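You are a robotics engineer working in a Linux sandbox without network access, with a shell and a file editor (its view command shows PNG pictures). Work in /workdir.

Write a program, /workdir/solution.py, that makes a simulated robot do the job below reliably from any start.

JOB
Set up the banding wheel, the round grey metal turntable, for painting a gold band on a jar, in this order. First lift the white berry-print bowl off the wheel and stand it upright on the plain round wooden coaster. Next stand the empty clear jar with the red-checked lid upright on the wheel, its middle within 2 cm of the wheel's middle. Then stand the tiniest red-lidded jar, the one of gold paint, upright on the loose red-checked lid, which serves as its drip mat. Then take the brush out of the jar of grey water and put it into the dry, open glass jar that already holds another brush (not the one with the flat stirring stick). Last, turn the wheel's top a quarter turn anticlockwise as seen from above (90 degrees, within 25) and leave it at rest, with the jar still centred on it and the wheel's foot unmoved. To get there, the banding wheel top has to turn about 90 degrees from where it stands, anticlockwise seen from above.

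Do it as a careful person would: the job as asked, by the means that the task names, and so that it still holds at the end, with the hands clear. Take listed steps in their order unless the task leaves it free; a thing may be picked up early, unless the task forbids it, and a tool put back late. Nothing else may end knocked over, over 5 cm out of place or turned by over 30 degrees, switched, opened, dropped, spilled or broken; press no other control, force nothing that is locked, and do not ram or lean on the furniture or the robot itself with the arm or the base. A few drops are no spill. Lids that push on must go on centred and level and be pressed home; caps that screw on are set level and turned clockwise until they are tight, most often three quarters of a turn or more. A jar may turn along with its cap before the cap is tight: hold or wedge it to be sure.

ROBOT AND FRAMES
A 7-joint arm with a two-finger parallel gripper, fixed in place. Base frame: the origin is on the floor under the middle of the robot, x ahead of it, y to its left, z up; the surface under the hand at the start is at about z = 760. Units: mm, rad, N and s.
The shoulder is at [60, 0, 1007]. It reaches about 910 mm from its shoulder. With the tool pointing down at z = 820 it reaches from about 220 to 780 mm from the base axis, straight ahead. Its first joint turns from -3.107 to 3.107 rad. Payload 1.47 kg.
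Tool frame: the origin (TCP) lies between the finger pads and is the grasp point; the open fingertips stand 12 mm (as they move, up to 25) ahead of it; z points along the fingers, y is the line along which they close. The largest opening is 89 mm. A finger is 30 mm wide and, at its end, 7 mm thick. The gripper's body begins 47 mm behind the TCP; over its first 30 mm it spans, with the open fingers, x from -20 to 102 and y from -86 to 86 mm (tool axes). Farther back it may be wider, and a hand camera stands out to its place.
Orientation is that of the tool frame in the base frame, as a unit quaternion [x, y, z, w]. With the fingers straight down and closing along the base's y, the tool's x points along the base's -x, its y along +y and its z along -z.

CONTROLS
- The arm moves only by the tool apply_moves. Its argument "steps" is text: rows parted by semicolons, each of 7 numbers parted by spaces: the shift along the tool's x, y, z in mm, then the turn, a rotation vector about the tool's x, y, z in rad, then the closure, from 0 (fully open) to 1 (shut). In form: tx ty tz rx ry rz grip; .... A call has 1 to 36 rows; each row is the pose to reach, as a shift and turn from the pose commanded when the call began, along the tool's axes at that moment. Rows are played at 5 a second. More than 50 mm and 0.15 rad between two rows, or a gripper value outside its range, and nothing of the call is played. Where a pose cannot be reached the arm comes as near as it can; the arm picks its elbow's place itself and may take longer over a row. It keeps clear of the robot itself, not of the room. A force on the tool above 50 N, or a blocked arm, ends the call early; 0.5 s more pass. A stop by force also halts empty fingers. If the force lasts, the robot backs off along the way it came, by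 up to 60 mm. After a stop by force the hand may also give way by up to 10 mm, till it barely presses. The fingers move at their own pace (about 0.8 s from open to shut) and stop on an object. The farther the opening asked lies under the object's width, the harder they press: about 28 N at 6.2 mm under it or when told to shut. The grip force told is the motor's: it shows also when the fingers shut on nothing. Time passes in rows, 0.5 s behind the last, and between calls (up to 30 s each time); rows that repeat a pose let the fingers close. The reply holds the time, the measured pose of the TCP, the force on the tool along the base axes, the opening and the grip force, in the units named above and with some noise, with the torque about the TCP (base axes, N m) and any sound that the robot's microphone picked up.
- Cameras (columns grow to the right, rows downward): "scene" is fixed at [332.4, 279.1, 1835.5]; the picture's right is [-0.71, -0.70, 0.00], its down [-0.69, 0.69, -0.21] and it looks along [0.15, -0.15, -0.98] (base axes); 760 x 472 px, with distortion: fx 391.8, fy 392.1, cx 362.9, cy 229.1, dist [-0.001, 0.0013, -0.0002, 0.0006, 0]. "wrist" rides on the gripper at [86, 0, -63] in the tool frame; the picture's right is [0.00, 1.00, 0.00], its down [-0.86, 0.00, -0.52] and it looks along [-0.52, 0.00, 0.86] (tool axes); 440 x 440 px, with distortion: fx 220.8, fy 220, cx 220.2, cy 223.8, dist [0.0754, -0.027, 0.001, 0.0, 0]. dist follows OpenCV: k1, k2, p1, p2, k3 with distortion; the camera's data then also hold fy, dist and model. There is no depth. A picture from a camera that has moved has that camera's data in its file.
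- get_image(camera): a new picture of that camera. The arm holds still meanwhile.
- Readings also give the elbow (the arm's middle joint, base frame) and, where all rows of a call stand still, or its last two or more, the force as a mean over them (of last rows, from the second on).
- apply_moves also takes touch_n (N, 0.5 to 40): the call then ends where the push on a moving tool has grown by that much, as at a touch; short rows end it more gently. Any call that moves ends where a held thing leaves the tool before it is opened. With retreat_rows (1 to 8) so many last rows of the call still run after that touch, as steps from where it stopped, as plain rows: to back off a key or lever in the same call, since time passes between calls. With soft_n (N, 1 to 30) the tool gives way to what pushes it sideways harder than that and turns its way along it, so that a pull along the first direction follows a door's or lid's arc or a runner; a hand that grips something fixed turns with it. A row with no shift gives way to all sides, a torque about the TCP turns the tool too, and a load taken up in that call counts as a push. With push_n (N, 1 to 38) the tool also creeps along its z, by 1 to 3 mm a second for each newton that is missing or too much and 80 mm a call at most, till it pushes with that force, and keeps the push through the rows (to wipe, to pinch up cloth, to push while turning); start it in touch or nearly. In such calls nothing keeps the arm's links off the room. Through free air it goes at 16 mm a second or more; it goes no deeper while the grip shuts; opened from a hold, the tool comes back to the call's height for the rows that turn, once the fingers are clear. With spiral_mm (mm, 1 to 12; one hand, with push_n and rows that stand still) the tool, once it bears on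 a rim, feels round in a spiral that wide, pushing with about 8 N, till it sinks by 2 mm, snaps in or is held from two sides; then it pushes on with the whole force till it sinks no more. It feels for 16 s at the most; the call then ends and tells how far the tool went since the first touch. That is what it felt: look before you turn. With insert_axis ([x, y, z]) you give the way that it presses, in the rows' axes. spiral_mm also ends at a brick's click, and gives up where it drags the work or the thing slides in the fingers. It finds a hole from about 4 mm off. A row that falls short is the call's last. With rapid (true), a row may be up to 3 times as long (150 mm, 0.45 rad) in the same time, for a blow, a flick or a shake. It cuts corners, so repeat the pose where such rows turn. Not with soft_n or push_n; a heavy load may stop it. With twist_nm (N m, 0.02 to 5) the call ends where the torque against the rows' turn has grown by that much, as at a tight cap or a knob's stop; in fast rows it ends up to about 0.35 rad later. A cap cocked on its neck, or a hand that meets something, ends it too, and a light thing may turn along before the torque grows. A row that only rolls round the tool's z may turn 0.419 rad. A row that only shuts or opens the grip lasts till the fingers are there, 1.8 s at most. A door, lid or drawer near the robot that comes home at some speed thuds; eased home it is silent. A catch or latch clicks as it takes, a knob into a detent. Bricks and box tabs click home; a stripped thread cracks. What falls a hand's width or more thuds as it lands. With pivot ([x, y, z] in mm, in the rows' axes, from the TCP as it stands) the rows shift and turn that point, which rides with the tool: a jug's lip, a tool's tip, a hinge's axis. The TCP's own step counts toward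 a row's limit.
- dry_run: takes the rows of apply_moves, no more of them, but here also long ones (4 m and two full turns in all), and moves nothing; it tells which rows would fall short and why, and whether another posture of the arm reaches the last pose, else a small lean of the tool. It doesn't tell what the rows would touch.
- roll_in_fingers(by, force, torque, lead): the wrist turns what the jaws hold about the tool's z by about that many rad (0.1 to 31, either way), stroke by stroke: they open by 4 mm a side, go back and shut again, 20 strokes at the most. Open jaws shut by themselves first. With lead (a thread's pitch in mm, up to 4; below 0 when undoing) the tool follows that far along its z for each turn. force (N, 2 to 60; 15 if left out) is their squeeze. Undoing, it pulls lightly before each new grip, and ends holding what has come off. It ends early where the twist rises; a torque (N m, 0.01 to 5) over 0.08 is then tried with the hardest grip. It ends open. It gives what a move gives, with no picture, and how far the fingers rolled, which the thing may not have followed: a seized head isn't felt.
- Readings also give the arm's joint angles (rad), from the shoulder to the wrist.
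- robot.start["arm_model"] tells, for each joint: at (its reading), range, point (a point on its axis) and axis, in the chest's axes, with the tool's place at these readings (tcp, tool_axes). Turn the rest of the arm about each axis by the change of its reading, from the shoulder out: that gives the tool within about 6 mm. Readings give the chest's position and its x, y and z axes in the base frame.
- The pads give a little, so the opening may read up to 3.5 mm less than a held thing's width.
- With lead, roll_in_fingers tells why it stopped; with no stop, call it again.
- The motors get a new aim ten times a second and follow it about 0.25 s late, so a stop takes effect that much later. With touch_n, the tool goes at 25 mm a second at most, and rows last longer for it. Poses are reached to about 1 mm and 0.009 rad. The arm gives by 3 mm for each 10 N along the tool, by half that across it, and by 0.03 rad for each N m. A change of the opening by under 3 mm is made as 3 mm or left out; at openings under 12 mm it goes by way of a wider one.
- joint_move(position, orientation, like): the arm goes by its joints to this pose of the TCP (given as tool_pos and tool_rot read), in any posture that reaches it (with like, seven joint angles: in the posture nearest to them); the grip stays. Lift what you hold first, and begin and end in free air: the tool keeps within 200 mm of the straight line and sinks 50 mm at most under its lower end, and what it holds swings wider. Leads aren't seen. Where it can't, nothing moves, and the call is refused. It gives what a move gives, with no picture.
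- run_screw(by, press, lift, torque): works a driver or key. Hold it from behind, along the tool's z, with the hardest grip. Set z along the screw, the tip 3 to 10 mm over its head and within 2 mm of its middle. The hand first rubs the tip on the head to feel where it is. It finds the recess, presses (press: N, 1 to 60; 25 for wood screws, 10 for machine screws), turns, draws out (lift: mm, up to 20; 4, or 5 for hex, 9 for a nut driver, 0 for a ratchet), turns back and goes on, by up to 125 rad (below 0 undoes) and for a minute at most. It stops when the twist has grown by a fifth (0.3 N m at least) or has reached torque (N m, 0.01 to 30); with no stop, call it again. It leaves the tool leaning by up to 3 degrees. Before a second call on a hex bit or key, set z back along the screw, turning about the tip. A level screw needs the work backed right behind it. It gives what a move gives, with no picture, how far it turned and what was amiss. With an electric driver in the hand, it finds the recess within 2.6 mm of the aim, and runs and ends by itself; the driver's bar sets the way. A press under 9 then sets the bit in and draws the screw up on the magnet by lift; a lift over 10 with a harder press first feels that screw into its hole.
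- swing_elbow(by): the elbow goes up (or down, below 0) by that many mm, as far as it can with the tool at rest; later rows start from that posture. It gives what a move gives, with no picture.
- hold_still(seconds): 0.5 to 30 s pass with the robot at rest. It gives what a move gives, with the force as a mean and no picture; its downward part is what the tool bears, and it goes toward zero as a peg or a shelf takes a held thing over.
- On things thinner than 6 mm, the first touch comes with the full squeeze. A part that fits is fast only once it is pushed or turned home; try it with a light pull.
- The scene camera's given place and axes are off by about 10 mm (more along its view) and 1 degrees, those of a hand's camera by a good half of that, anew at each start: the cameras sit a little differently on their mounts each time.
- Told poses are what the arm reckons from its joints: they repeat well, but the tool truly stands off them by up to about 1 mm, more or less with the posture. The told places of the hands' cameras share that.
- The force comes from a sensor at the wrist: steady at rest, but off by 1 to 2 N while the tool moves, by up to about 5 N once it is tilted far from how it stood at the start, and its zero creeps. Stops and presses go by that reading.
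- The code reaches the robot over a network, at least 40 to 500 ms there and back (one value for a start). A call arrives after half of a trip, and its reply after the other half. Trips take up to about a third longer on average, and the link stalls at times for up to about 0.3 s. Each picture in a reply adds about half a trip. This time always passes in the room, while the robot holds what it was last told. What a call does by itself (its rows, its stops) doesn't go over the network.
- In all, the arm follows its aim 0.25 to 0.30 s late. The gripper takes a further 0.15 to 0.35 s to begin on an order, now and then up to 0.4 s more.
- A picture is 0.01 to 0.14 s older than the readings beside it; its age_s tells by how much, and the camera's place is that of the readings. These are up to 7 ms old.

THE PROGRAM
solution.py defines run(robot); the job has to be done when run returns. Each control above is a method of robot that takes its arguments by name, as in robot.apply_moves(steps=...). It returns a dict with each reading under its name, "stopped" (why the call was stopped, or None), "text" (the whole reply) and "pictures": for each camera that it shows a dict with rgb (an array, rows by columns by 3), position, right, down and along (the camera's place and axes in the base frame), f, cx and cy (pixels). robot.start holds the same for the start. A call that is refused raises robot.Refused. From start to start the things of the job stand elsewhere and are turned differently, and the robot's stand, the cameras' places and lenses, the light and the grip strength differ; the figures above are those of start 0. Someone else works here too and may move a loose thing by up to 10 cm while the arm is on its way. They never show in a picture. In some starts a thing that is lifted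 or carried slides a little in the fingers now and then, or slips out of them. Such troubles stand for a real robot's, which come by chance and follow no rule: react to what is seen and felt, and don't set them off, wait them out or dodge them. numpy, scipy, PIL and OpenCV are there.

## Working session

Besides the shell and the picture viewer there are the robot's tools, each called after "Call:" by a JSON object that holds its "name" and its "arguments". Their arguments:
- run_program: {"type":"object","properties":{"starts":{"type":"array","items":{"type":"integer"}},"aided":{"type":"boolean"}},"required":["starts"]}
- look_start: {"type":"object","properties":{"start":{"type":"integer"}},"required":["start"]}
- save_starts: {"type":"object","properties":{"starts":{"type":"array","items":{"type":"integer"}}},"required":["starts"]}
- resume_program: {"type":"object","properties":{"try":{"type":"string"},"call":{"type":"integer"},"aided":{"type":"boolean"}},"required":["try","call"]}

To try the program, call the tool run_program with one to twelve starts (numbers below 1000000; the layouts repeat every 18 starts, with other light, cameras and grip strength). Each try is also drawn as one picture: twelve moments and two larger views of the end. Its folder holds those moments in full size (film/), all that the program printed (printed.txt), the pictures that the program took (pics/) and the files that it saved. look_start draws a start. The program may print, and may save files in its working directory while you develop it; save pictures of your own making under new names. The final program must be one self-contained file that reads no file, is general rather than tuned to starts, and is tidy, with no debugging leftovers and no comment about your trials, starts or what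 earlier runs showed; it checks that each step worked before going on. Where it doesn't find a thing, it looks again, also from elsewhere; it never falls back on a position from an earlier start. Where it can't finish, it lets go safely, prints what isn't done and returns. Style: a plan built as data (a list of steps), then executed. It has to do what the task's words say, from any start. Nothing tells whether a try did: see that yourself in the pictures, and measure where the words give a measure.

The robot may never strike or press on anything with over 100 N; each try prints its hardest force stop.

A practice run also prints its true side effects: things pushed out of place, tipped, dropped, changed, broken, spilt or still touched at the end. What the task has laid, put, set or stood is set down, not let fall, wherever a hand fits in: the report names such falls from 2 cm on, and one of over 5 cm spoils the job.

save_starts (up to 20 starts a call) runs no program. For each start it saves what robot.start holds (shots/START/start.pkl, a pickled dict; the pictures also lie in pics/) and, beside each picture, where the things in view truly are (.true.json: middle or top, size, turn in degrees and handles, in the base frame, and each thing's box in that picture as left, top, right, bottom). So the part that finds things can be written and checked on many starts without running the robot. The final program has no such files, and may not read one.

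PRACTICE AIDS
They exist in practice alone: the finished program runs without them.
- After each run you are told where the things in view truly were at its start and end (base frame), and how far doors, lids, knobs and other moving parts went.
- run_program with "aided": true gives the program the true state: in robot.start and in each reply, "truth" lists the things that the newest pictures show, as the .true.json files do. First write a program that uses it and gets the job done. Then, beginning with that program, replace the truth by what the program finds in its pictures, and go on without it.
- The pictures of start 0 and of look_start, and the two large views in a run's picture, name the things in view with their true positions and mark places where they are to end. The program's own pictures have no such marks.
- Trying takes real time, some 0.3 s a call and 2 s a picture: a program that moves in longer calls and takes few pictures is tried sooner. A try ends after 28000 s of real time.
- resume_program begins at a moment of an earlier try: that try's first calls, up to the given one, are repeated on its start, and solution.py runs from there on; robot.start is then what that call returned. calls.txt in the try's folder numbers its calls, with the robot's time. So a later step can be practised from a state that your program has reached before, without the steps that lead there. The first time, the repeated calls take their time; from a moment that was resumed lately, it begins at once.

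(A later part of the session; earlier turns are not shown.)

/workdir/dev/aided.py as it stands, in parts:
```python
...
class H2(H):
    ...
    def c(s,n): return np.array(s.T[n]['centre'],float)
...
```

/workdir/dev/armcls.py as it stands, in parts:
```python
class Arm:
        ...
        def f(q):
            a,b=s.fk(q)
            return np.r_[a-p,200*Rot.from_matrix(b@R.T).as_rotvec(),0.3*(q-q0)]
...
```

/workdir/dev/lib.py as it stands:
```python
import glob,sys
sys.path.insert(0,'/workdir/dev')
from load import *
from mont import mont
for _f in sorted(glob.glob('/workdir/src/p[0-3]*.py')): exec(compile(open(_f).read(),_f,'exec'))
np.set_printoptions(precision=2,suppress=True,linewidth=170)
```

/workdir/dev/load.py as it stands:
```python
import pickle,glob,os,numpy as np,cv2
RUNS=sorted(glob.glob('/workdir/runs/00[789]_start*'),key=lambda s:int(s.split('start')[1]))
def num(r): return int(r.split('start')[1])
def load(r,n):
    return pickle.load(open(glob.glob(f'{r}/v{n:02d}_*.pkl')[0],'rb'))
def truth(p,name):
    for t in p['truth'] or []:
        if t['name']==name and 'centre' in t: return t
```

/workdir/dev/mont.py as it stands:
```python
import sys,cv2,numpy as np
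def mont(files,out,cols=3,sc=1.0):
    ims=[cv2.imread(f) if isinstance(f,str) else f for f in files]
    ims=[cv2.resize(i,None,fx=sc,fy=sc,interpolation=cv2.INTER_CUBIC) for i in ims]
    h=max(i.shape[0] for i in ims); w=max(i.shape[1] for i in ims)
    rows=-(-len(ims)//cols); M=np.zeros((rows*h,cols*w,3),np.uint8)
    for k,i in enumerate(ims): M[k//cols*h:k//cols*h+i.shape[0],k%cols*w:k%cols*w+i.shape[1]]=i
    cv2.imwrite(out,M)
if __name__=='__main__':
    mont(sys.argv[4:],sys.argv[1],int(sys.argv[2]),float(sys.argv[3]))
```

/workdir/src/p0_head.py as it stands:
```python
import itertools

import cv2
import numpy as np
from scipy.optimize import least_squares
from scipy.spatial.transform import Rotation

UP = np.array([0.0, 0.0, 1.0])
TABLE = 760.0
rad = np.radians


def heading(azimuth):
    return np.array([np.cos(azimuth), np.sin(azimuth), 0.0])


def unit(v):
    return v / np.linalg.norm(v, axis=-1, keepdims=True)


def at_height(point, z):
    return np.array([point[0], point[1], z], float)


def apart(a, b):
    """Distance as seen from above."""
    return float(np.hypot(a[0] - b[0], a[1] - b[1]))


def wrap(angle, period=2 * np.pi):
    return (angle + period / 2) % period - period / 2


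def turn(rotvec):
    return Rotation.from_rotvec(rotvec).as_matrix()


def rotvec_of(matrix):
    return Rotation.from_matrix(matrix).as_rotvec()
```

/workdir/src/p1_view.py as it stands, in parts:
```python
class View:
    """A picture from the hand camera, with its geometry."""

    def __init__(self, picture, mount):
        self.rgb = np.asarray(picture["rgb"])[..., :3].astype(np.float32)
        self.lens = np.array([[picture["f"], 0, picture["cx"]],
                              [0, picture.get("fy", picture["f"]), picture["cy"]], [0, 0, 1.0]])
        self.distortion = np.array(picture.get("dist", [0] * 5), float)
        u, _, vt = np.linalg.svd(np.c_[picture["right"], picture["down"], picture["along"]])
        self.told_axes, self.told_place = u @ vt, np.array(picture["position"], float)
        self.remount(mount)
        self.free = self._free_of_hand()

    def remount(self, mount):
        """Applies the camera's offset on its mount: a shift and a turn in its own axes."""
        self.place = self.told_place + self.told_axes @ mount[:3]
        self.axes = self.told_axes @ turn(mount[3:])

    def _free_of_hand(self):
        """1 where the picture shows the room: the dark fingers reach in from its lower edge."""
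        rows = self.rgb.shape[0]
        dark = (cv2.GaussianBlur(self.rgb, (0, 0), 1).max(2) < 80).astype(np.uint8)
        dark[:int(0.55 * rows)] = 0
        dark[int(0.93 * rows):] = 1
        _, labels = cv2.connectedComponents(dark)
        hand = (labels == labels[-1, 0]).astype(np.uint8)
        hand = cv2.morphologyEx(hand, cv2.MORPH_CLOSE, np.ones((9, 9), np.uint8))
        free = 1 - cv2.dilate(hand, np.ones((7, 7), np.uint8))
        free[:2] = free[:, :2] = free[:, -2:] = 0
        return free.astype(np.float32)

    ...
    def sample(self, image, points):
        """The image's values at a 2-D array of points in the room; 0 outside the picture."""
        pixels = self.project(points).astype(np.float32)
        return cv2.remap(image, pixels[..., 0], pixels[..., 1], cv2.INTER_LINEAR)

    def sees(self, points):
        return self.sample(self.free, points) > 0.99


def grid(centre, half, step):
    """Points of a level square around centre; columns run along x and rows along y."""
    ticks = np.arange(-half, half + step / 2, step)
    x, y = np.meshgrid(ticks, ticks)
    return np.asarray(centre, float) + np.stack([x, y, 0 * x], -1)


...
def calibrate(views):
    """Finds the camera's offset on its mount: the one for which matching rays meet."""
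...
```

```bash
cd /workdir/dev; cat > t_col.py <<'E'
from lib import *
M=pickle.load(open('mounts.pkl','rb'))
def chroma(rgb):
    l=np.log(rgb+8); return np.stack([l[...,0]-l[...,1],l[...,2]-l[...,1]],-1)
for r in RUNS:
    ps=[load(r,n) for n in (1,2,3,4,5)]
    vs=[View(p,M[num(r)][0]) for p in ps]
    px=np.concatenate([v.rgb[(v.free>0)&(v.rgb.min(2)>90)] for v in vs]); c=chroma(px)
    t=np.median(c,0)
    for _ in range(4): t=np.median(c[np.linalg.norm(c-t,axis=1)<0.12],0)
    out=[]
    T={}
    for p in ps:
        for x in p['truth']:
            if 'centre' in x: T[x['name']]=x
    def stat(name,z,h,v_ids=range(5),q=(50,)):
        g=grid(at_height(T[name]['centre'],z),h,2); vals=[]
        for i in v_ids:
            v=vs[i]
            if v.sees(g).all(): vals.append(v.sample(v.rgb,g).reshape(-1,3))
        if not vals: return 'none'
        vals=np.concatenate(vals); return np.percentile(chroma(vals)-t,q,axis=0).ravel()
    print(num(r),t,np.median(px,0),'sat',(px.max(1)>253).mean().round(2),'coaster',stat('plain coaster',774,25,q=(5,95)),'lid',stat('spare lid',770,24,q=(10,50,90)),'bowl',stat('finished berry bowl',890,45,[4]))
E
python3 t_col.py
```

```text
1 [-0.1  -0.03] [205. 216. 203.] sat 0.07 coaster [ 0.19 -0.26  0.25 -0.19] lid [0.12 0.04 0.41 0.08 0.89 0.11] bowl [0.1 0. ]
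2 [-0.07 -0.06] [200. 202. 183.] sat 0.03 coaster [ 0.14 -0.25  0.23 -0.18] lid [0.08 0.06 0.34 0.08 0.81 0.1 ] bowl [ 0.1 -0. ]
3 [-0.04 -0.08] [199. 197. 177.] sat 0.01 coaster [ 0.18 -0.26  0.25 -0.17] lid [0.14 0.07 0.44 0.09 0.9  0.11] bowl [0.1 0. ]
4 [-0.1  -0.06] [181. 189. 172.] sat 0.0 coaster [ 0.2  -0.26  0.26 -0.19] lid [0.2  0.08 0.51 0.09 0.89 0.1 ] bowl [ 0.1 -0. ]
5 [-0.07 -0.05] [170. 173. 161.] sat 0.0 coaster [ 0.18 -0.26  0.24 -0.19] lid [0.14 0.08 0.43 0.09 0.88 0.1 ] bowl [ 0.1 -0. ]
6 [-0.1  -0.08] [190. 200. 177.] sat 0.01 coaster [ 0.19 -0.25  0.24 -0.18] lid [0.18 0.08 0.47 0.09 0.84 0.1 ] bowl [0.1 0. ]
7 [-0.07 -0.06] [198. 202. 186.] sat 0.01 coaster [ 0.22 -0.28  0.26 -0.2 ] lid [0.12 0.07 0.37 0.08 0.66 0.1 ] bowl [0.1 0. ]
8 [-0.15  0.01] [195. 219. 214.] sat 0.15 coaster [ 0.17 -0.24  0.23 -0.17] lid [0.15 0.07 0.38 0.09 0.68 0.1 ] bowl [0.1 0. ]
10 [-0.06 -0.08] [185. 186. 166.] sat 0.0 coaster none lid [0.19 0.08 0.45 0.09 0.83 0.1 ] bowl [ 0.1 -0. ]
11 [-0.03 -0.07] [191. 187. 170.] sat 0.0 coaster [ 0.17 -0.25  0.24 -0.18] lid [0.18 0.08 0.45 0.08 0.8  0.09] bowl [ 0.1 -0. ]
12 [-0.08 -0.04] [178. 182. 171.] sat 0.0 coaster [ 0.21 -0.25  0.26 -0.19] lid [0.14 0.08 0.39 0.09 0.82 0.11] bowl [0.1 0. ]
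13 [-0.09 -0.06] [191. 198. 176.] sat 0.01 coaster [ 0.16 -0.26  0.25 -0.18] lid [0.16 0.07 0.43 0.09 0.77 0.1 ] bowl [0.1 0. ]
14 [-0.06 -0.07] [192. 192. 173.] sat 0.01 coaster [ 0.19 -0.26  0.25 -0.18] lid [0.18 0.08 0.49 0.09 0.87 0.11] bowl [0.1 0. ]
15 [-0.02 -0.09] [197. 191. 169.] sat 0.01 coaster [ 0.17 -0.26  0.23 -0.18] lid [0.11 0.07 0.39 0.09 0.83 0.1 ] bowl [ 0.1 -0. ]
16 [-0.06 -0.04] [203. 205. 189.] sat 0.03 coaster [ 0.18 -0.26  0.25 -0.19] lid [0.14 0.07 0.47 0.09 0.85 0.11] bowl [0.1 0. ]
17 [-0.06 -0.07] [206. 208. 188.] sat 0.05 coaster [ 0.15 -0.25  0.24 -0.19] lid [0.1  0.07 0.38 0.08 0.77 0.09] bowl [ 0.1 -0. ]
18 [-0.1  -0.04] [187. 196. 181.] sat 0.01 coaster [ 0.19 -0.26  0.25 -0.19] lid [0.17 0.08 0.52 0.09 0.97 0.1 ] bowl [ 0.1 -0. ]
19 [-0.2   0.02] [166. 194. 193.] sat 0.0 coaster [ 0.16 -0.25  0.22 -0.16] lid [0.15 0.04 0.42 0.08 0.9  0.12] bowl [0.1 0. ]
20 [-0.09 -0.05] [180. 186. 173.] sat 0.0 coaster [ 0.19 -0.26  0.25 -0.19] lid [0.14 0.07 0.41 0.09 0.86 0.11] bowl [0.1 0. ]
21 [-0.06 -0.08] [212. 213. 190.] sat 0.04 coaster [ 0.16 -0.26  0.25 -0.18] lid [0.08 0.07 0.38 0.08 0.81 0.09] bowl [ 0.1 -0. ]
22 [-0.08 -0.05] [187. 192. 179.] sat 0.01 coaster [ 0.2  -0.27  0.26 -0.19] lid [0.2  0.08 0.51 0.09 0.92 0.1 ] bowl [0.1 0. ]
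23 [-0.04 -0.08] [205. 203. 181.] sat 0.02 coaster [ 0.17 -0.26  0.24 -0.18] lid [0.1  0.07 0.41 0.09 0.88 0.1 ] bowl [ 0.1 -0. ]
24 [-0.07 -0.08] [200. 202. 182.] sat 0.01 coaster [ 0.18 -0.25  0.23 -0.18] lid [0.17 0.08 0.44 0.08 0.76 0.09] bowl [ 0.1 -0. ]
25 [-0.07 -0.07] [199. 204. 185.] sat 0.02 coaster [ 0.22 -0.29  0.26 -0.2 ] lid [0.15 0.07 0.38 0.08 0.65 0.09] bowl [ 0.1 -0. ]
26 [-0.12 -0.02] [173. 186. 179.] sat 0.0 coaster [ 0.2  -0.25  0.25 -0.18] lid [0.17 0.07 0.44 0.09 0.81 0.12] bowl [0.1 0. ]
27 [-0.05 -0.09] [191. 189. 166.] sat 0.0 coaster [ 0.18 -0.26  0.25 -0.19] lid [0.11 0.07 0.33 0.08 0.74 0.09] bowl [ 0.1 -0. ]
```

```bash
cd /workdir/dev; cat > t_col2.py <<'E'
from lib import *
M=pickle.load(open('mounts.pkl','rb'))
def chroma(rgb):
    l=np.log(rgb+8); return np.stack([l[...,0]-l[...,1],l[...,2]-l[...,1]],-1)
r=RUNS[7]
ps=[load(r,n) for n in (1,2,3,4,5)]
vs=[View(p,M[num(r)][0]) for p in ps]
px=np.concatenate([v.rgb[(v.free>0)&(v.rgb.min(2)>90)] for v in vs]); c=chroma(px)
t=np.median(c,0)
for _ in range(4): t=np.median(c[np.linalg.norm(c-t,axis=1)<0.12],0)
ims=[]
for n in (17,16,37):
    v=View(load(r,n),M[num(r)][0]); c=chroma(v.rgb)-t
    g=lambda x:cv2.cvtColor(np.clip(x,0,255).astype(np.uint8),cv2.COLOR_GRAY2BGR)
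    ims+=[(v.rgb[...,::-1]*(0.5+0.5*v.free[...,None])).astype(np.uint8),g(100+500*(c[...,0]+c[...,1])),g(100+600*c[...,0]),g(60-600*c[...,1])]
mont(ims,'../pics/m.png',4,1.1)
E
python3 t_col2.py
```

```text
(no output)
```

View /workdir/pics/m.png

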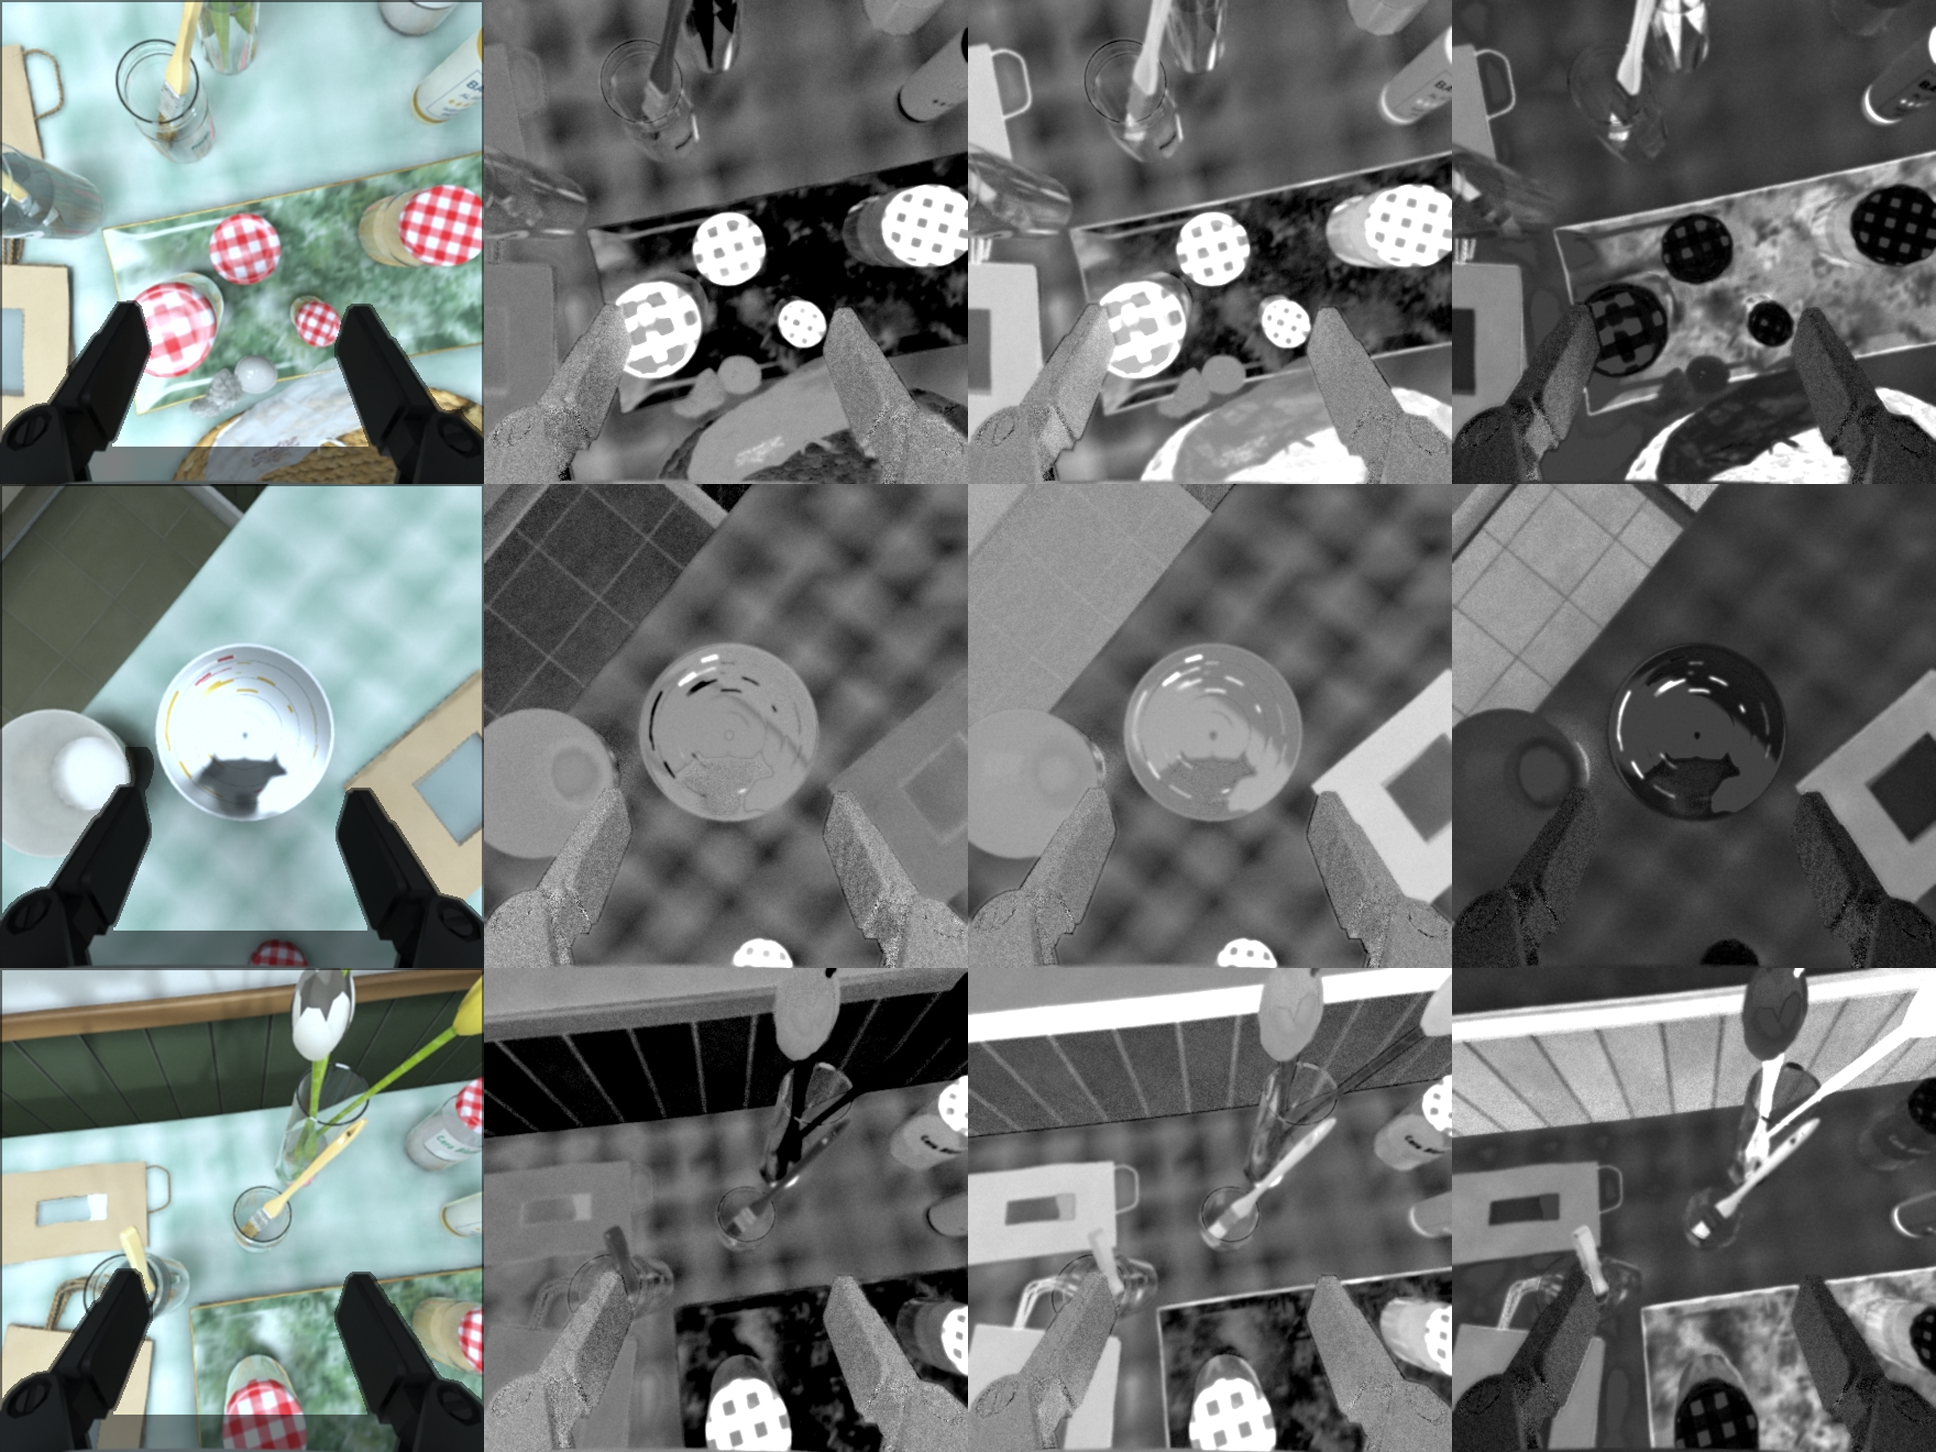

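```bash
cd /workdir/dev; python3 - <<'E'
from lib import *
r=RUNS[2]
ims=[load(r,n)['rgb'][...,::-1] for n in (34,35,36,38,39,43,45,47)]
s=load(r,6)['rgb'][0:220,380:600,::-1]
ims.append(cv2.resize(s,None,fx=2,fy=2,interpolation=cv2.INTER_CUBIC))
mont(ims,'../pics/m.png',3,1.4)
names={}
for r in RUNS[:3]:
  for n in range(1,49):
    for t in load(r,n)['truth']:
        if 'centre' in t and num(r)==1: names.setdefault(t['name']+str(int(t['centre'][0]//60)) if 'bag' in t['name'] else t['name'],(t['centre'],t.get('size'),t.get('foot_top_z')))
for k,v in names.items(): print(k,v)
E
```

```text
finished berry bowl ([580.0, 420.0, 860.0], [144.0, 140.0, 61.0], [829.0, 890.0])
plain coaster ([281.0, 469.0, 767.0], [95.0, 95.0, 14.0], [760.0, 774.0])
empty jar ([756.0, -149.0, 806.0], [66.0, 66.0, 74.0], [769.0, 843.0])
small paint jar ([666.0, -207.0, 791.0], [41.0, 41.0, 45.0], [769.0, 814.0])
spare lid ([466.0, 96.0, 765.0], [76.0, 76.0, 10.0], [760.0, 770.0])
25 mm flat brush ([855.0, 29.0, 869.0], [222.0, 25.0, 12.0], [764.0, 975.0])
brush jar ([908.0, -105.0, 805.0], [77.0, 77.0, 90.0], [760.0, 850.0])
banding wheel top ([580.0, 420.0, 823.0], None, None)
small paint jar lid ([666.0, -207.0, 811.0], [44.0, 44.0, 10.0], [806.0, 816.0])
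glue jar lid ([702.0, -73.0, 851.0], [78.0, 78.0, 10.0], [845.0, 856.0])
crumpled plastic film ([548.0, -173.0, 777.0], None, None)
empty jar lid ([756.0, -149.0, 840.0], [64.0, 64.0, 10.0], [835.0, 845.0])
cotton pad ([613.0, -133.0, 778.0], None, None)
cotton wad ([606.0, -98.0, 786.0], None, None)
twist of napkin ([516.0, -201.0, 770.0], [37.0, 18.0, 6.0], [767.0, 773.0])
berry print dish ([397.0, -201.0, 781.0], [323.0, 157.0, 26.0], [768.0, 794.0])
woven mat ([420.0, -211.0, 764.0], [452.0, 292.0, 8.0], [760.0, 768.0])
flat paper bag11 ([715.0, 172.0, 766.0], [218.0, 314.0, 5.0], [764.0, 769.0])
glue jar ([702.0, -73.0, 811.0], [79.0, 79.0, 84.0], [769.0, 854.0])
rinse water jar ([845.0, 43.0, 823.0], [77.0, 77.0, 126.0], [760.0, 886.0])
banding wheel ([580.0, 420.0, 785.0], [140.0, 140.0, 50.0], [760.0, 810.0])
leaf print tray ([703.0, -226.0, 770.0], [460.0, 209.0, 20.0], [760.0, 780.0])
20 mm flat brush ([922.0, -133.0, 860.0], [222.0, 20.0, 12.0], [763.0, 956.0])
beeswax jar lid ([741.0, -321.0, 844.0], [69.0, 69.0, 10.0], [838.0, 849.0])
beeswax jar ([741.0, -321.0, 808.0], [78.0, 78.0, 77.0], [769.0, 846.0])
tulip ([981.0, -165.0, 907.0], [26.0, 25.0, 290.0], [764.0, 1050.0])
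glass vase ([995.0, -179.0, 845.0], [68.0, 66.0, 170.0], [760.0, 930.0])
narrow paper bag16 ([976.0, 162.0, 762.0], [280.0, 144.0, 5.0], [759.0, 765.0])
```

View /workdir/pics/m.png

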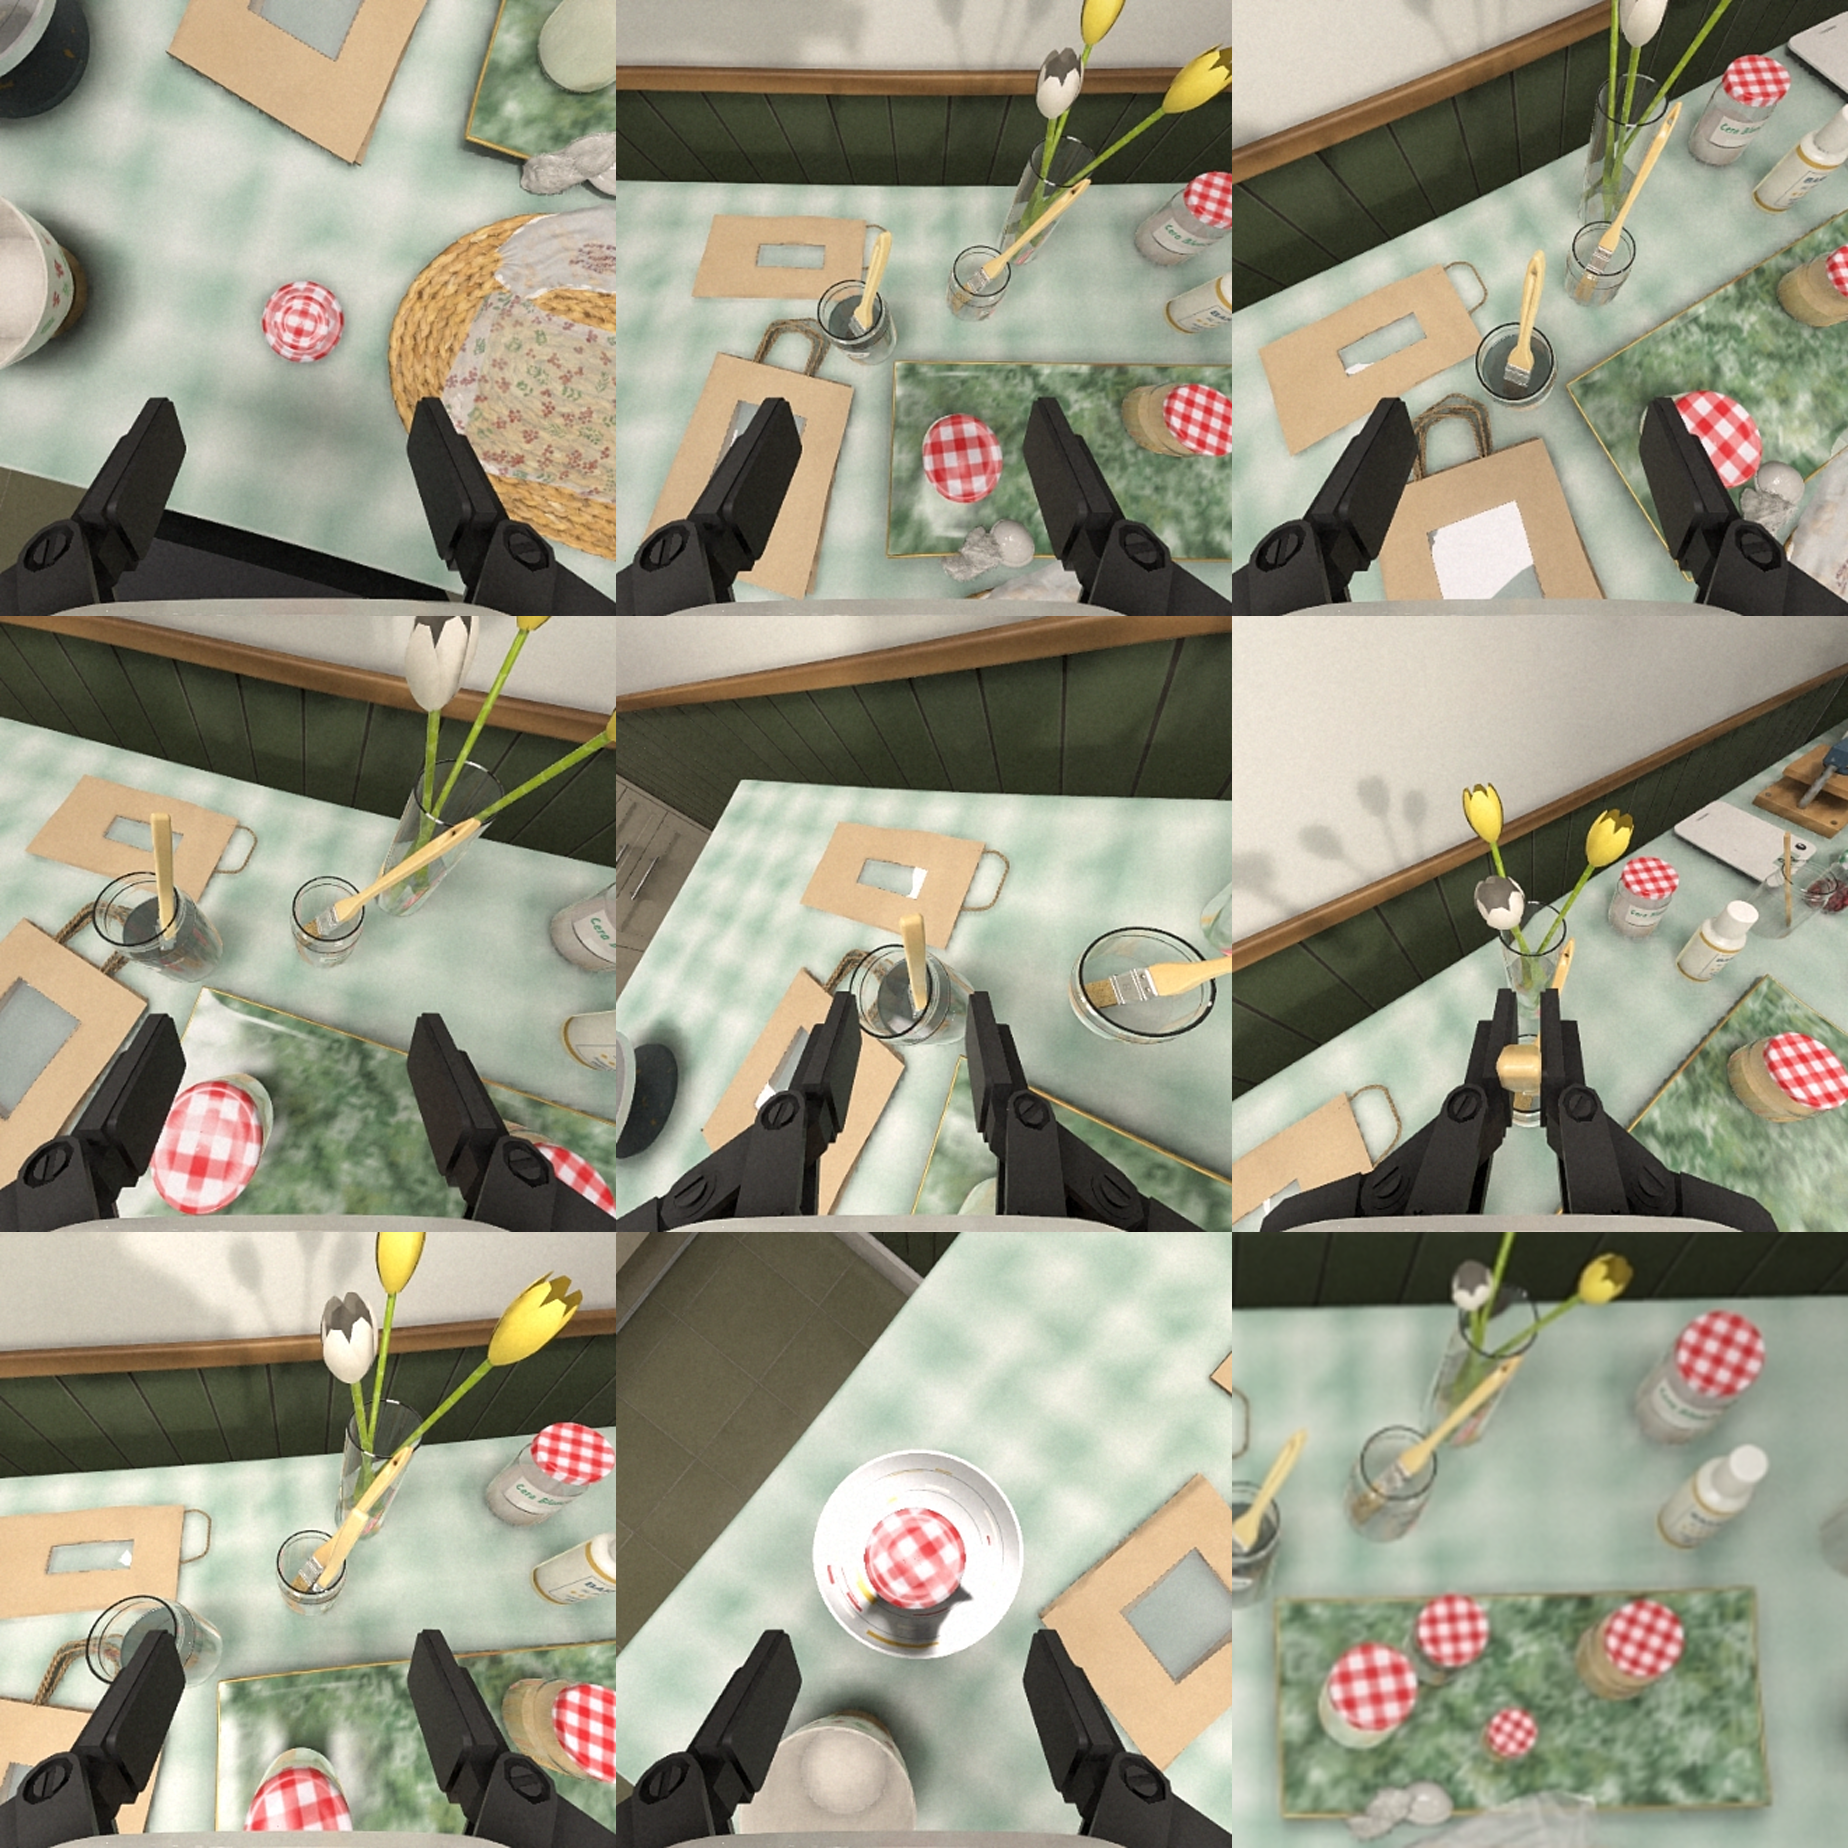

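```bash
cd /workdir/dev; python3 - <<'E'
from lib import *
r=RUNS[4]
ims=[load(r,n)['rgb'][...,::-1] for n in (8,9,11,12,18,19,21,22,27,28,30,31)]
mont(ims,'../pics/m.png',4,1.0)
E
```

```text
(no output)
```

View /workdir/pics/m.png

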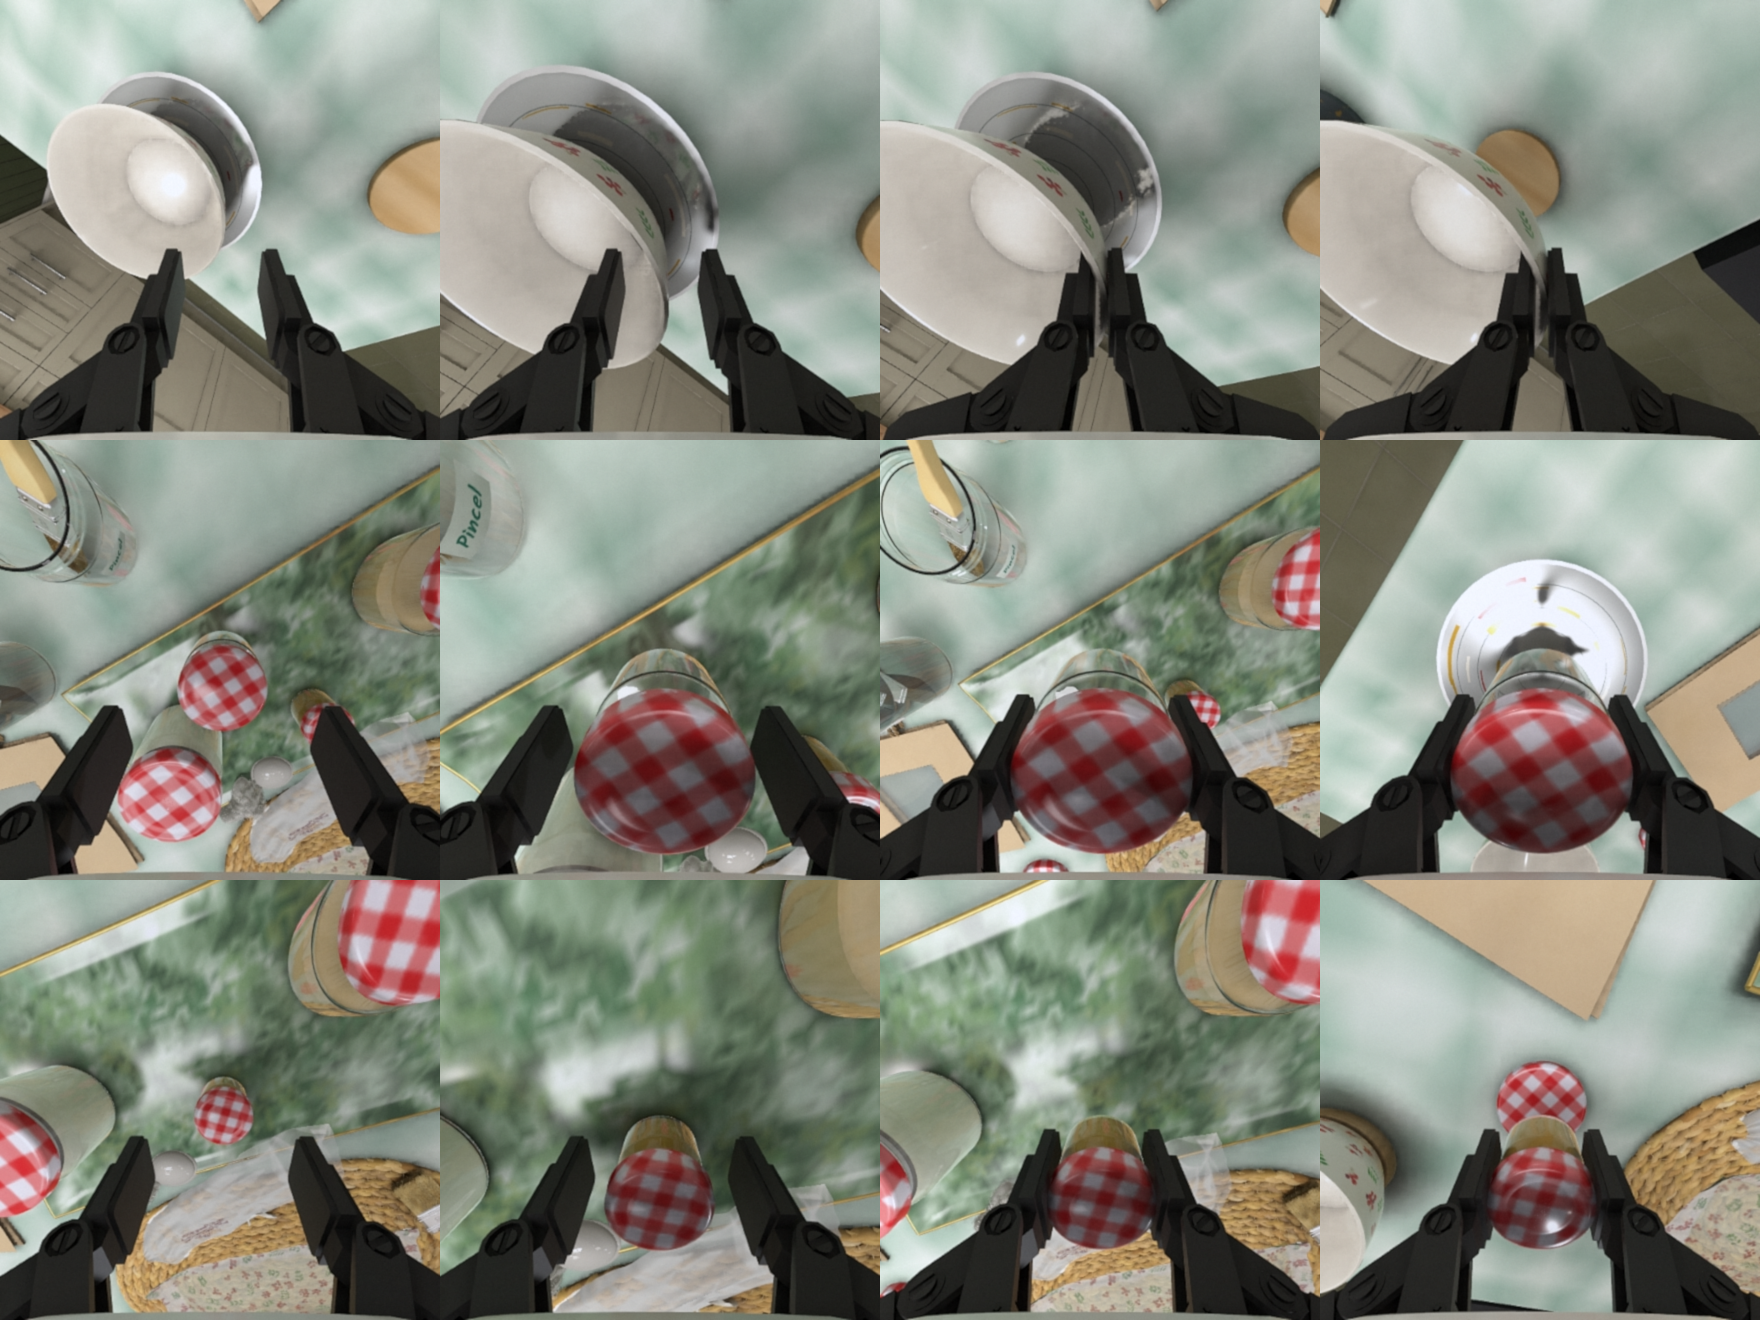

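```bash
cd /workdir; python3 - <<'E'
import re
s=open('src/p1_view.py').read()
s=s.replace('''    def __init__(self, picture, mount):
''','''    def __init__(self, picture, mount, tint):
''').replace('''        self.remount(mount)
        self.free = self._free_of_hand()
''','''        self.free = self._free_of_hand()
        self.remount(mount)
        self.balance(tint)
''').replace('''    def _free_of_hand(self):''','''    def balance(self, tint):
        """Splits the picture into brightness and two colour ratios, taken relative to the tablecloth."""
        log = np.log(cv2.GaussianBlur(self.rgb, (0, 0), 0.6) + 8)
        self.light = log.mean(2)
        self.red = log[..., 0] - log[..., 1] - np.float32(tint[0])
        self.blue = log[..., 2] - log[..., 1] - np.float32(tint[1])
        lit = np.clip((self.rgb.max(2) - 40) / 40, 0, 1)
        self.tone = np.dstack([0.3 * self.light, lit * self.red, lit * self.blue])
        self.checks = lit * np.clip(np.minimum(self.red + self.blue, self.red + 4 * self.blue + 0.4), 0, 0.45)

    def _free_of_hand(self):''')
s+='''def cloth_tint(views):
    """The commonest colour of the bright pixels, which carries the cast of light and camera."""
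    colours = np.concatenate([np.dstack([view.red, view.blue])[(view.free > 0) & (view.rgb.min(2) > 90)][::7]
                              for view in views])
    tint = np.median(colours, 0)
    for _ in range(4):
        tint = np.median(colours[np.linalg.norm(colours - tint, axis=1) < 0.12], 0)
    return tint


'''
open('src/p1_view.py','w').write(s)
h=open('src/p0_head.py').read()
open('src/p0_head.py','w').write(h.replace('import itertools\n','import itertools\nfrom dataclasses import dataclass\n'))
E
cat > src/p2_round.py <<'E'
@dataclass(frozen=True)
class Kind:
    """A round thing: the radius of its top, its height, how much of its side shows, and what marks its edge."""
    radius: float
    height: float
    side: float
    edge: str


@dataclass
class Round:
    """A round thing as seen: the middle of its top, its radius, and the share of its outline that was found."""
    top: np.ndarray
    radius: float
    share: float


KINDS = {
    "bowl": Kind(71, 61, 0, "step"),
    "wheel": Kind(90, 70, 15, "step"),
    "coaster": Kind(47.5, 14, 14, "step"),
    "loose lid": Kind(38, 10, 9, "checks"),
    "empty jar": Kind(32, 76, 9, "checks"),
    "paint jar": Kind(22, 46, 9, "checks"),
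    "water jar": Kind(35, 126, 0, "line"),
    "brush jar": Kind(35, 90, 0, "line"),
}


def edge_strength(view, kind, strip):
    """How clearly each point of the radial strips lies on an edge of that kind; 1 is just clear enough."""
    def smooth(image, width):
        return cv2.GaussianBlur(image, (0, 0), width, sigmaY=0.5)

    if kind.edge == "checks":
        return -np.gradient(smooth(view.sample(view.checks, strip), 1.5), axis=1) / 0.012
    if kind.edge == "line":
        light = view.sample(view.light, strip)
        return (smooth(light, 6) - smooth(light, 1)) / 0.03
    return np.linalg.norm(np.gradient(smooth(view.sample(view.tone, strip), 1.5), axis=1), axis=2) / 0.004


def outline(view, kind, top, radius, reach):
    """Rays to the edge points near the expected outline, and how far each lies under the top."""
    angles = np.linspace(0, 2 * np.pi, 72, endpoint=False)
    outward = np.c_[np.cos(angles), np.sin(angles), 0 * angles]
    under = np.where(outward @ (view.place - top) > radius, kind.side, 0.0)
    pixel = np.linalg.norm(view.place - top) / view.lens[0, 0]
    offsets = np.arange(-reach - 3 * pixel, reach + 3 * pixel, pixel / 3)
    strip = top - under[:, None, None] * UP + outward[:, None] * (radius + offsets)[:, None]
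    strength = edge_strength(view, kind, strip)
    peak = (strength >= np.roll(strength, 1, 1)) & (strength >= np.roll(strength, -1, 1)) & (abs(offsets) < reach)
    strength = strength * peak * view.sees(strip)
    best = np.argmax(strength * np.exp(-0.5 * (offsets / reach) ** 2), axis=1)
    clear = strength[np.arange(len(angles)), best] > 1
    return unit(strip[np.arange(len(angles)), best][clear] - view.place), under[clear], pixel


def fit_round(views, kind, top, radius=None, slack=8.0):
    """Fits a level circle to the edges near a guess. One view gives its place, several also height and radius."""
    guess = np.r_[top, radius or kind.radius]
    free = [0, 1] if len(views) == 1 else [0, 1, 2, 3]
    state = guess.copy()

    def misses(values):
        state[free] = values
        out = []
        for view, (rays, under, pixel) in zip(views, edges):
            hits = view.place + rays * ((state[2] - under - view.place[2]) / rays[:, 2])[:, None]
            out.append((np.linalg.norm(hits[:, :2] - state[:2], axis=1) - state[3]) / pixel)
        return out

    for reach in (slack, slack / 2 + 1, 3.0):
        edges = [outline(view, kind, state[:3], state[3], reach) for view in views]
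        found = least_squares(lambda values: np.concatenate(misses(values) + [(state - guess) / 15]),
                              state[free], loss="cauchy", f_scale=max(0.5, reach / 6))
        shares = sorted(np.sum(abs(miss) < 0.9) / 72 for miss in misses(found.x))
    return Round(state[:3].copy(), state[3], shares[-min(2, len(shares))])


def ring_candidates(views, kind, centre, half, count=4):
    """The places at centre's height around which the pictures' edges run most like a ring of that kind."""
    step = 2.0
    plane = grid(centre, half, step)
    offset = grid([0, 0, 0], step * np.ceil(kind.radius / step + 4), step)
    angle = np.arctan2(offset[..., 1], offset[..., 0])
    ring = np.exp(-0.5 * ((np.linalg.norm(offset, axis=2) - kind.radius) / 2.5) ** 2)
    ring /= ring.sum()
    sums = np.zeros(plane.shape, np.float32)
    for view in views:
        seen = cv2.erode(view.sees(plane).astype(np.float32), np.ones((3, 3)))
        image = np.atleast_3d(view.sample(view.checks if kind.edge == "checks" else view.tone, plane))
        dy, dx = np.gradient(image, axis=(0, 1))
        xx, yy, xy = (cv2.blur(part.sum(2), (3, 3)) for part in (dx * dx, dy * dy, dx * dy))
        weight = seen / (xx + yy + 0.015 ** 2)
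        sums += np.dstack([(xx - yy) * weight, 2 * xy * weight, seen])
    along_x, along_diagonal, seen = (
        cv2.filter2D(sums[..., k], -1, (ring * factor).astype(np.float32), borderType=cv2.BORDER_CONSTANT)
        for k, factor in enumerate((np.cos(2 * angle), np.sin(2 * angle), 1)))
    votes = (along_x + along_diagonal) / (seen + 0.5)
    places = []
    for _ in range(count):
        row, column = np.unravel_index(np.argmax(votes), votes.shape)
        if votes[row, column] < 0.12:
            break
        places.append((plane[row, column], votes[row, column]))
        cv2.circle(votes, (int(column), int(row)), int(15 / step), 0, -1)
    return places


E
cat >> dev/lib.py <<'E'
import os
def calib(r,cache={}):
    if not cache and os.path.exists('/workdir/dev/cal.pkl'): cache.update(pickle.load(open('/workdir/dev/cal.pkl','rb')))
    if r not in cache:
        vs=[View(load(r,n),np.zeros(6),np.zeros(2)) for n in (1,2,3,4,5)]
        cache[r]=(calibrate(vs),cloth_tint(vs)); pickle.dump(cache,open('/workdir/dev/cal.pkl','wb'))
    return cache[r]
def vw(r,*ns): return [View(load(r,n),*calib(r)) for n in ns]
NAME={'bowl':'finished berry bowl','wheel':'banding wheel top','coaster':'plain coaster','loose lid':'spare lid','empty jar':'empty jar','paint jar':'small paint jar','water jar':'rinse water jar','brush jar':'brush jar'}
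def true_top(r,k,n):
    for m in list(range(n,0,-1))+list(range(n,49)):
        t=truth(load(r,m),NAME[k])
        if t: return at_height(t['centre'],830 if k=='wheel' else t['foot_top_z'][1]+(2 if k in('empty jar','paint jar') else 0))
E
cat > dev/t_round.py <<'E'
from lib import *
rng=np.random.default_rng(0)
cases=[('bowl',(5,7)),('bowl',(8,)),('bowl',(15,)),('wheel',(16,5)),('wheel',(16,)),('wheel',(22,)),('wheel',(46,)),('coaster',(12,)),('loose lid',(2,3,4)),('loose lid',(31,)),('empty jar',(1,3)),('empty jar',(17,18)),('empty jar',(18,)),('empty jar',(25,)),('paint jar',(1,3)),('paint jar',(26,27)),('paint jar',(27,)),('water jar',(1,3)),('water jar',(35,36,38)),('brush jar',(1,3)),('brush jar',(35,36,37,38)),('brush jar',(39,))]
for k,ns in cases:
    E=[]
    for r in RUNS:
        if num(r)==20 and 25 in ns: continue
        T=true_top(r,k,ns[0]); f=fit_round(vw(r,*ns),KINDS[k],T+np.r_[rng.uniform(-4,4,2),0])
        E.append(np.r_[f.top-T,f.radius,f.share])
    E=np.array(E); print(k,ns,'mean',E.mean(0),'sd',E.std(0)[:4],'max',abs(E[:,:3]).max(0),'minshare',E[:,4].min().round(2))
E
cd dev; time python3 t_round.py
```

```text
bowl (5, 7) mean [ 0.37 -0.64 -1.17 72.32  0.89] sd [0.82 0.97 0.58 0.19] max [1.98 2.69 2.69] minshare 0.71
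bowl (8,) mean [ 0.05 -0.72  0.   71.    0.46] sd [0.76 1.79 0.   0.  ] max [1.54 3.73 0.  ] minshare 0.33
bowl (15,) mean [ 0.76 -0.35  0.   71.    0.71] sd [0.96 1.05 0.   0.  ] max [2.32 2.14 0.  ] minshare 0.44
wheel (16, 5) mean [-0.23 -0.66  4.35 88.14  0.46] sd [1.02 0.96 0.85 0.9 ] max [1.85 2.7  6.15] minshare 0.33
wheel (16,) mean [ 0.15 -0.65  0.   90.    0.97] sd [0.9  0.97 0.   0.  ] max [2.47 2.67 0.  ] minshare 0.57
wheel (22,) mean [ 0.42 -0.64  0.   90.    0.64] sd [0.75 0.9  0.   0.  ] max [2.15 2.62 0.  ] minshare 0.53
wheel (46,) mean [ 0.1  -0.59  0.   90.    0.97] sd [0.92 0.94 0.   0.  ] max [2.41 2.62 0.  ] minshare 0.78
coaster (12,) mean [-0.03  1.01  0.   47.5   0.59] sd [1.01 1.07 0.   0.  ] max [2.49 3.27 0.  ] minshare 0.51
loose lid (2, 3, 4) mean [ 0.46 -0.17 -0.51 38.13  0.86] sd [0.79 0.95 1.39 0.15] max [1.66 2.36 3.28] minshare 0.0
loose lid (31,) mean [ 0.74 -0.51  0.   38.    0.67] sd [0.76 0.85 0.   0.  ] max [1.75 2.89 0.  ] minshare 0.47
empty jar (1, 3) mean [ 0.01 -0.67 -2.76 32.42  0.93] sd [1.11 1.03 0.98 0.09] max [3.14 3.01 4.94] minshare 0.9
empty jar (17, 18) mean [-0.81 -0.57 -1.21 31.95  0.85] sd [0.8  0.92 0.63 0.13] max [2.67 2.66 2.62] minshare 0.78
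empty jar (18,) mean [-0.52 -1.11  0.   32.    0.73] sd [0.75 0.99 0.   0.  ] max [2.22 2.95 0.  ] minshare 0.56
empty jar (25,) mean [-0.21 -1.02  0.   32.    0.75] sd [0.9  0.88 0.   0.  ] max [2.99 3.28 0.  ] minshare 0.64
paint jar (1, 3) mean [ 0.37  0.06 -1.43 21.86  0.98] sd [1.01 0.98 1.11 0.08] max [2.47 2.49 3.55] minshare 0.96
paint jar (26, 27) mean [ 0.1  -0.14 -1.29 21.68  0.94] sd [0.82 0.92 0.68 0.07] max [1.84 2.29 2.57] minshare 0.86
paint jar (27,) mean [ 0.84 -0.38  0.   22.    0.62] sd [0.93 1.09 0.   0.  ] max [2.33 3.26 0.  ] minshare 0.44
water jar (1, 3) mean [-0.38 -0.3  -0.28 32.56  0.88] sd [1.28 1.01 1.   0.09] max [3.57 2.43 2.33] minshare 0.83
water jar (35, 36, 38) mean [-0.24 -0.35 -0.65 32.6   0.94] sd [0.86 0.99 0.6  0.06] max [2.23 2.53 2.04] minshare 0.92
brush jar (1, 3) mean [ 0.75 -0.33 -0.58 33.66  0.83] sd [1.41 1.15 1.1  0.09] max [3.07 2.78 2.81] minshare 0.81
brush jar (35, 36, 37, 38) mean [ 0.75 -0.73 -1.03 33.69  0.96] sd [0.92 1.01 0.7  0.06] max [2.45 2.82 2.65] minshare 0.94
brush jar (39,) mean [ 1.07 -2.39  0.   35.    0.42] sd [0.86 1.   0.   0.  ] max [2.82 4.13 0.  ] minshare 0.38
real	0m38.824s
user	0m37.770s
sys	0m1.874s
```

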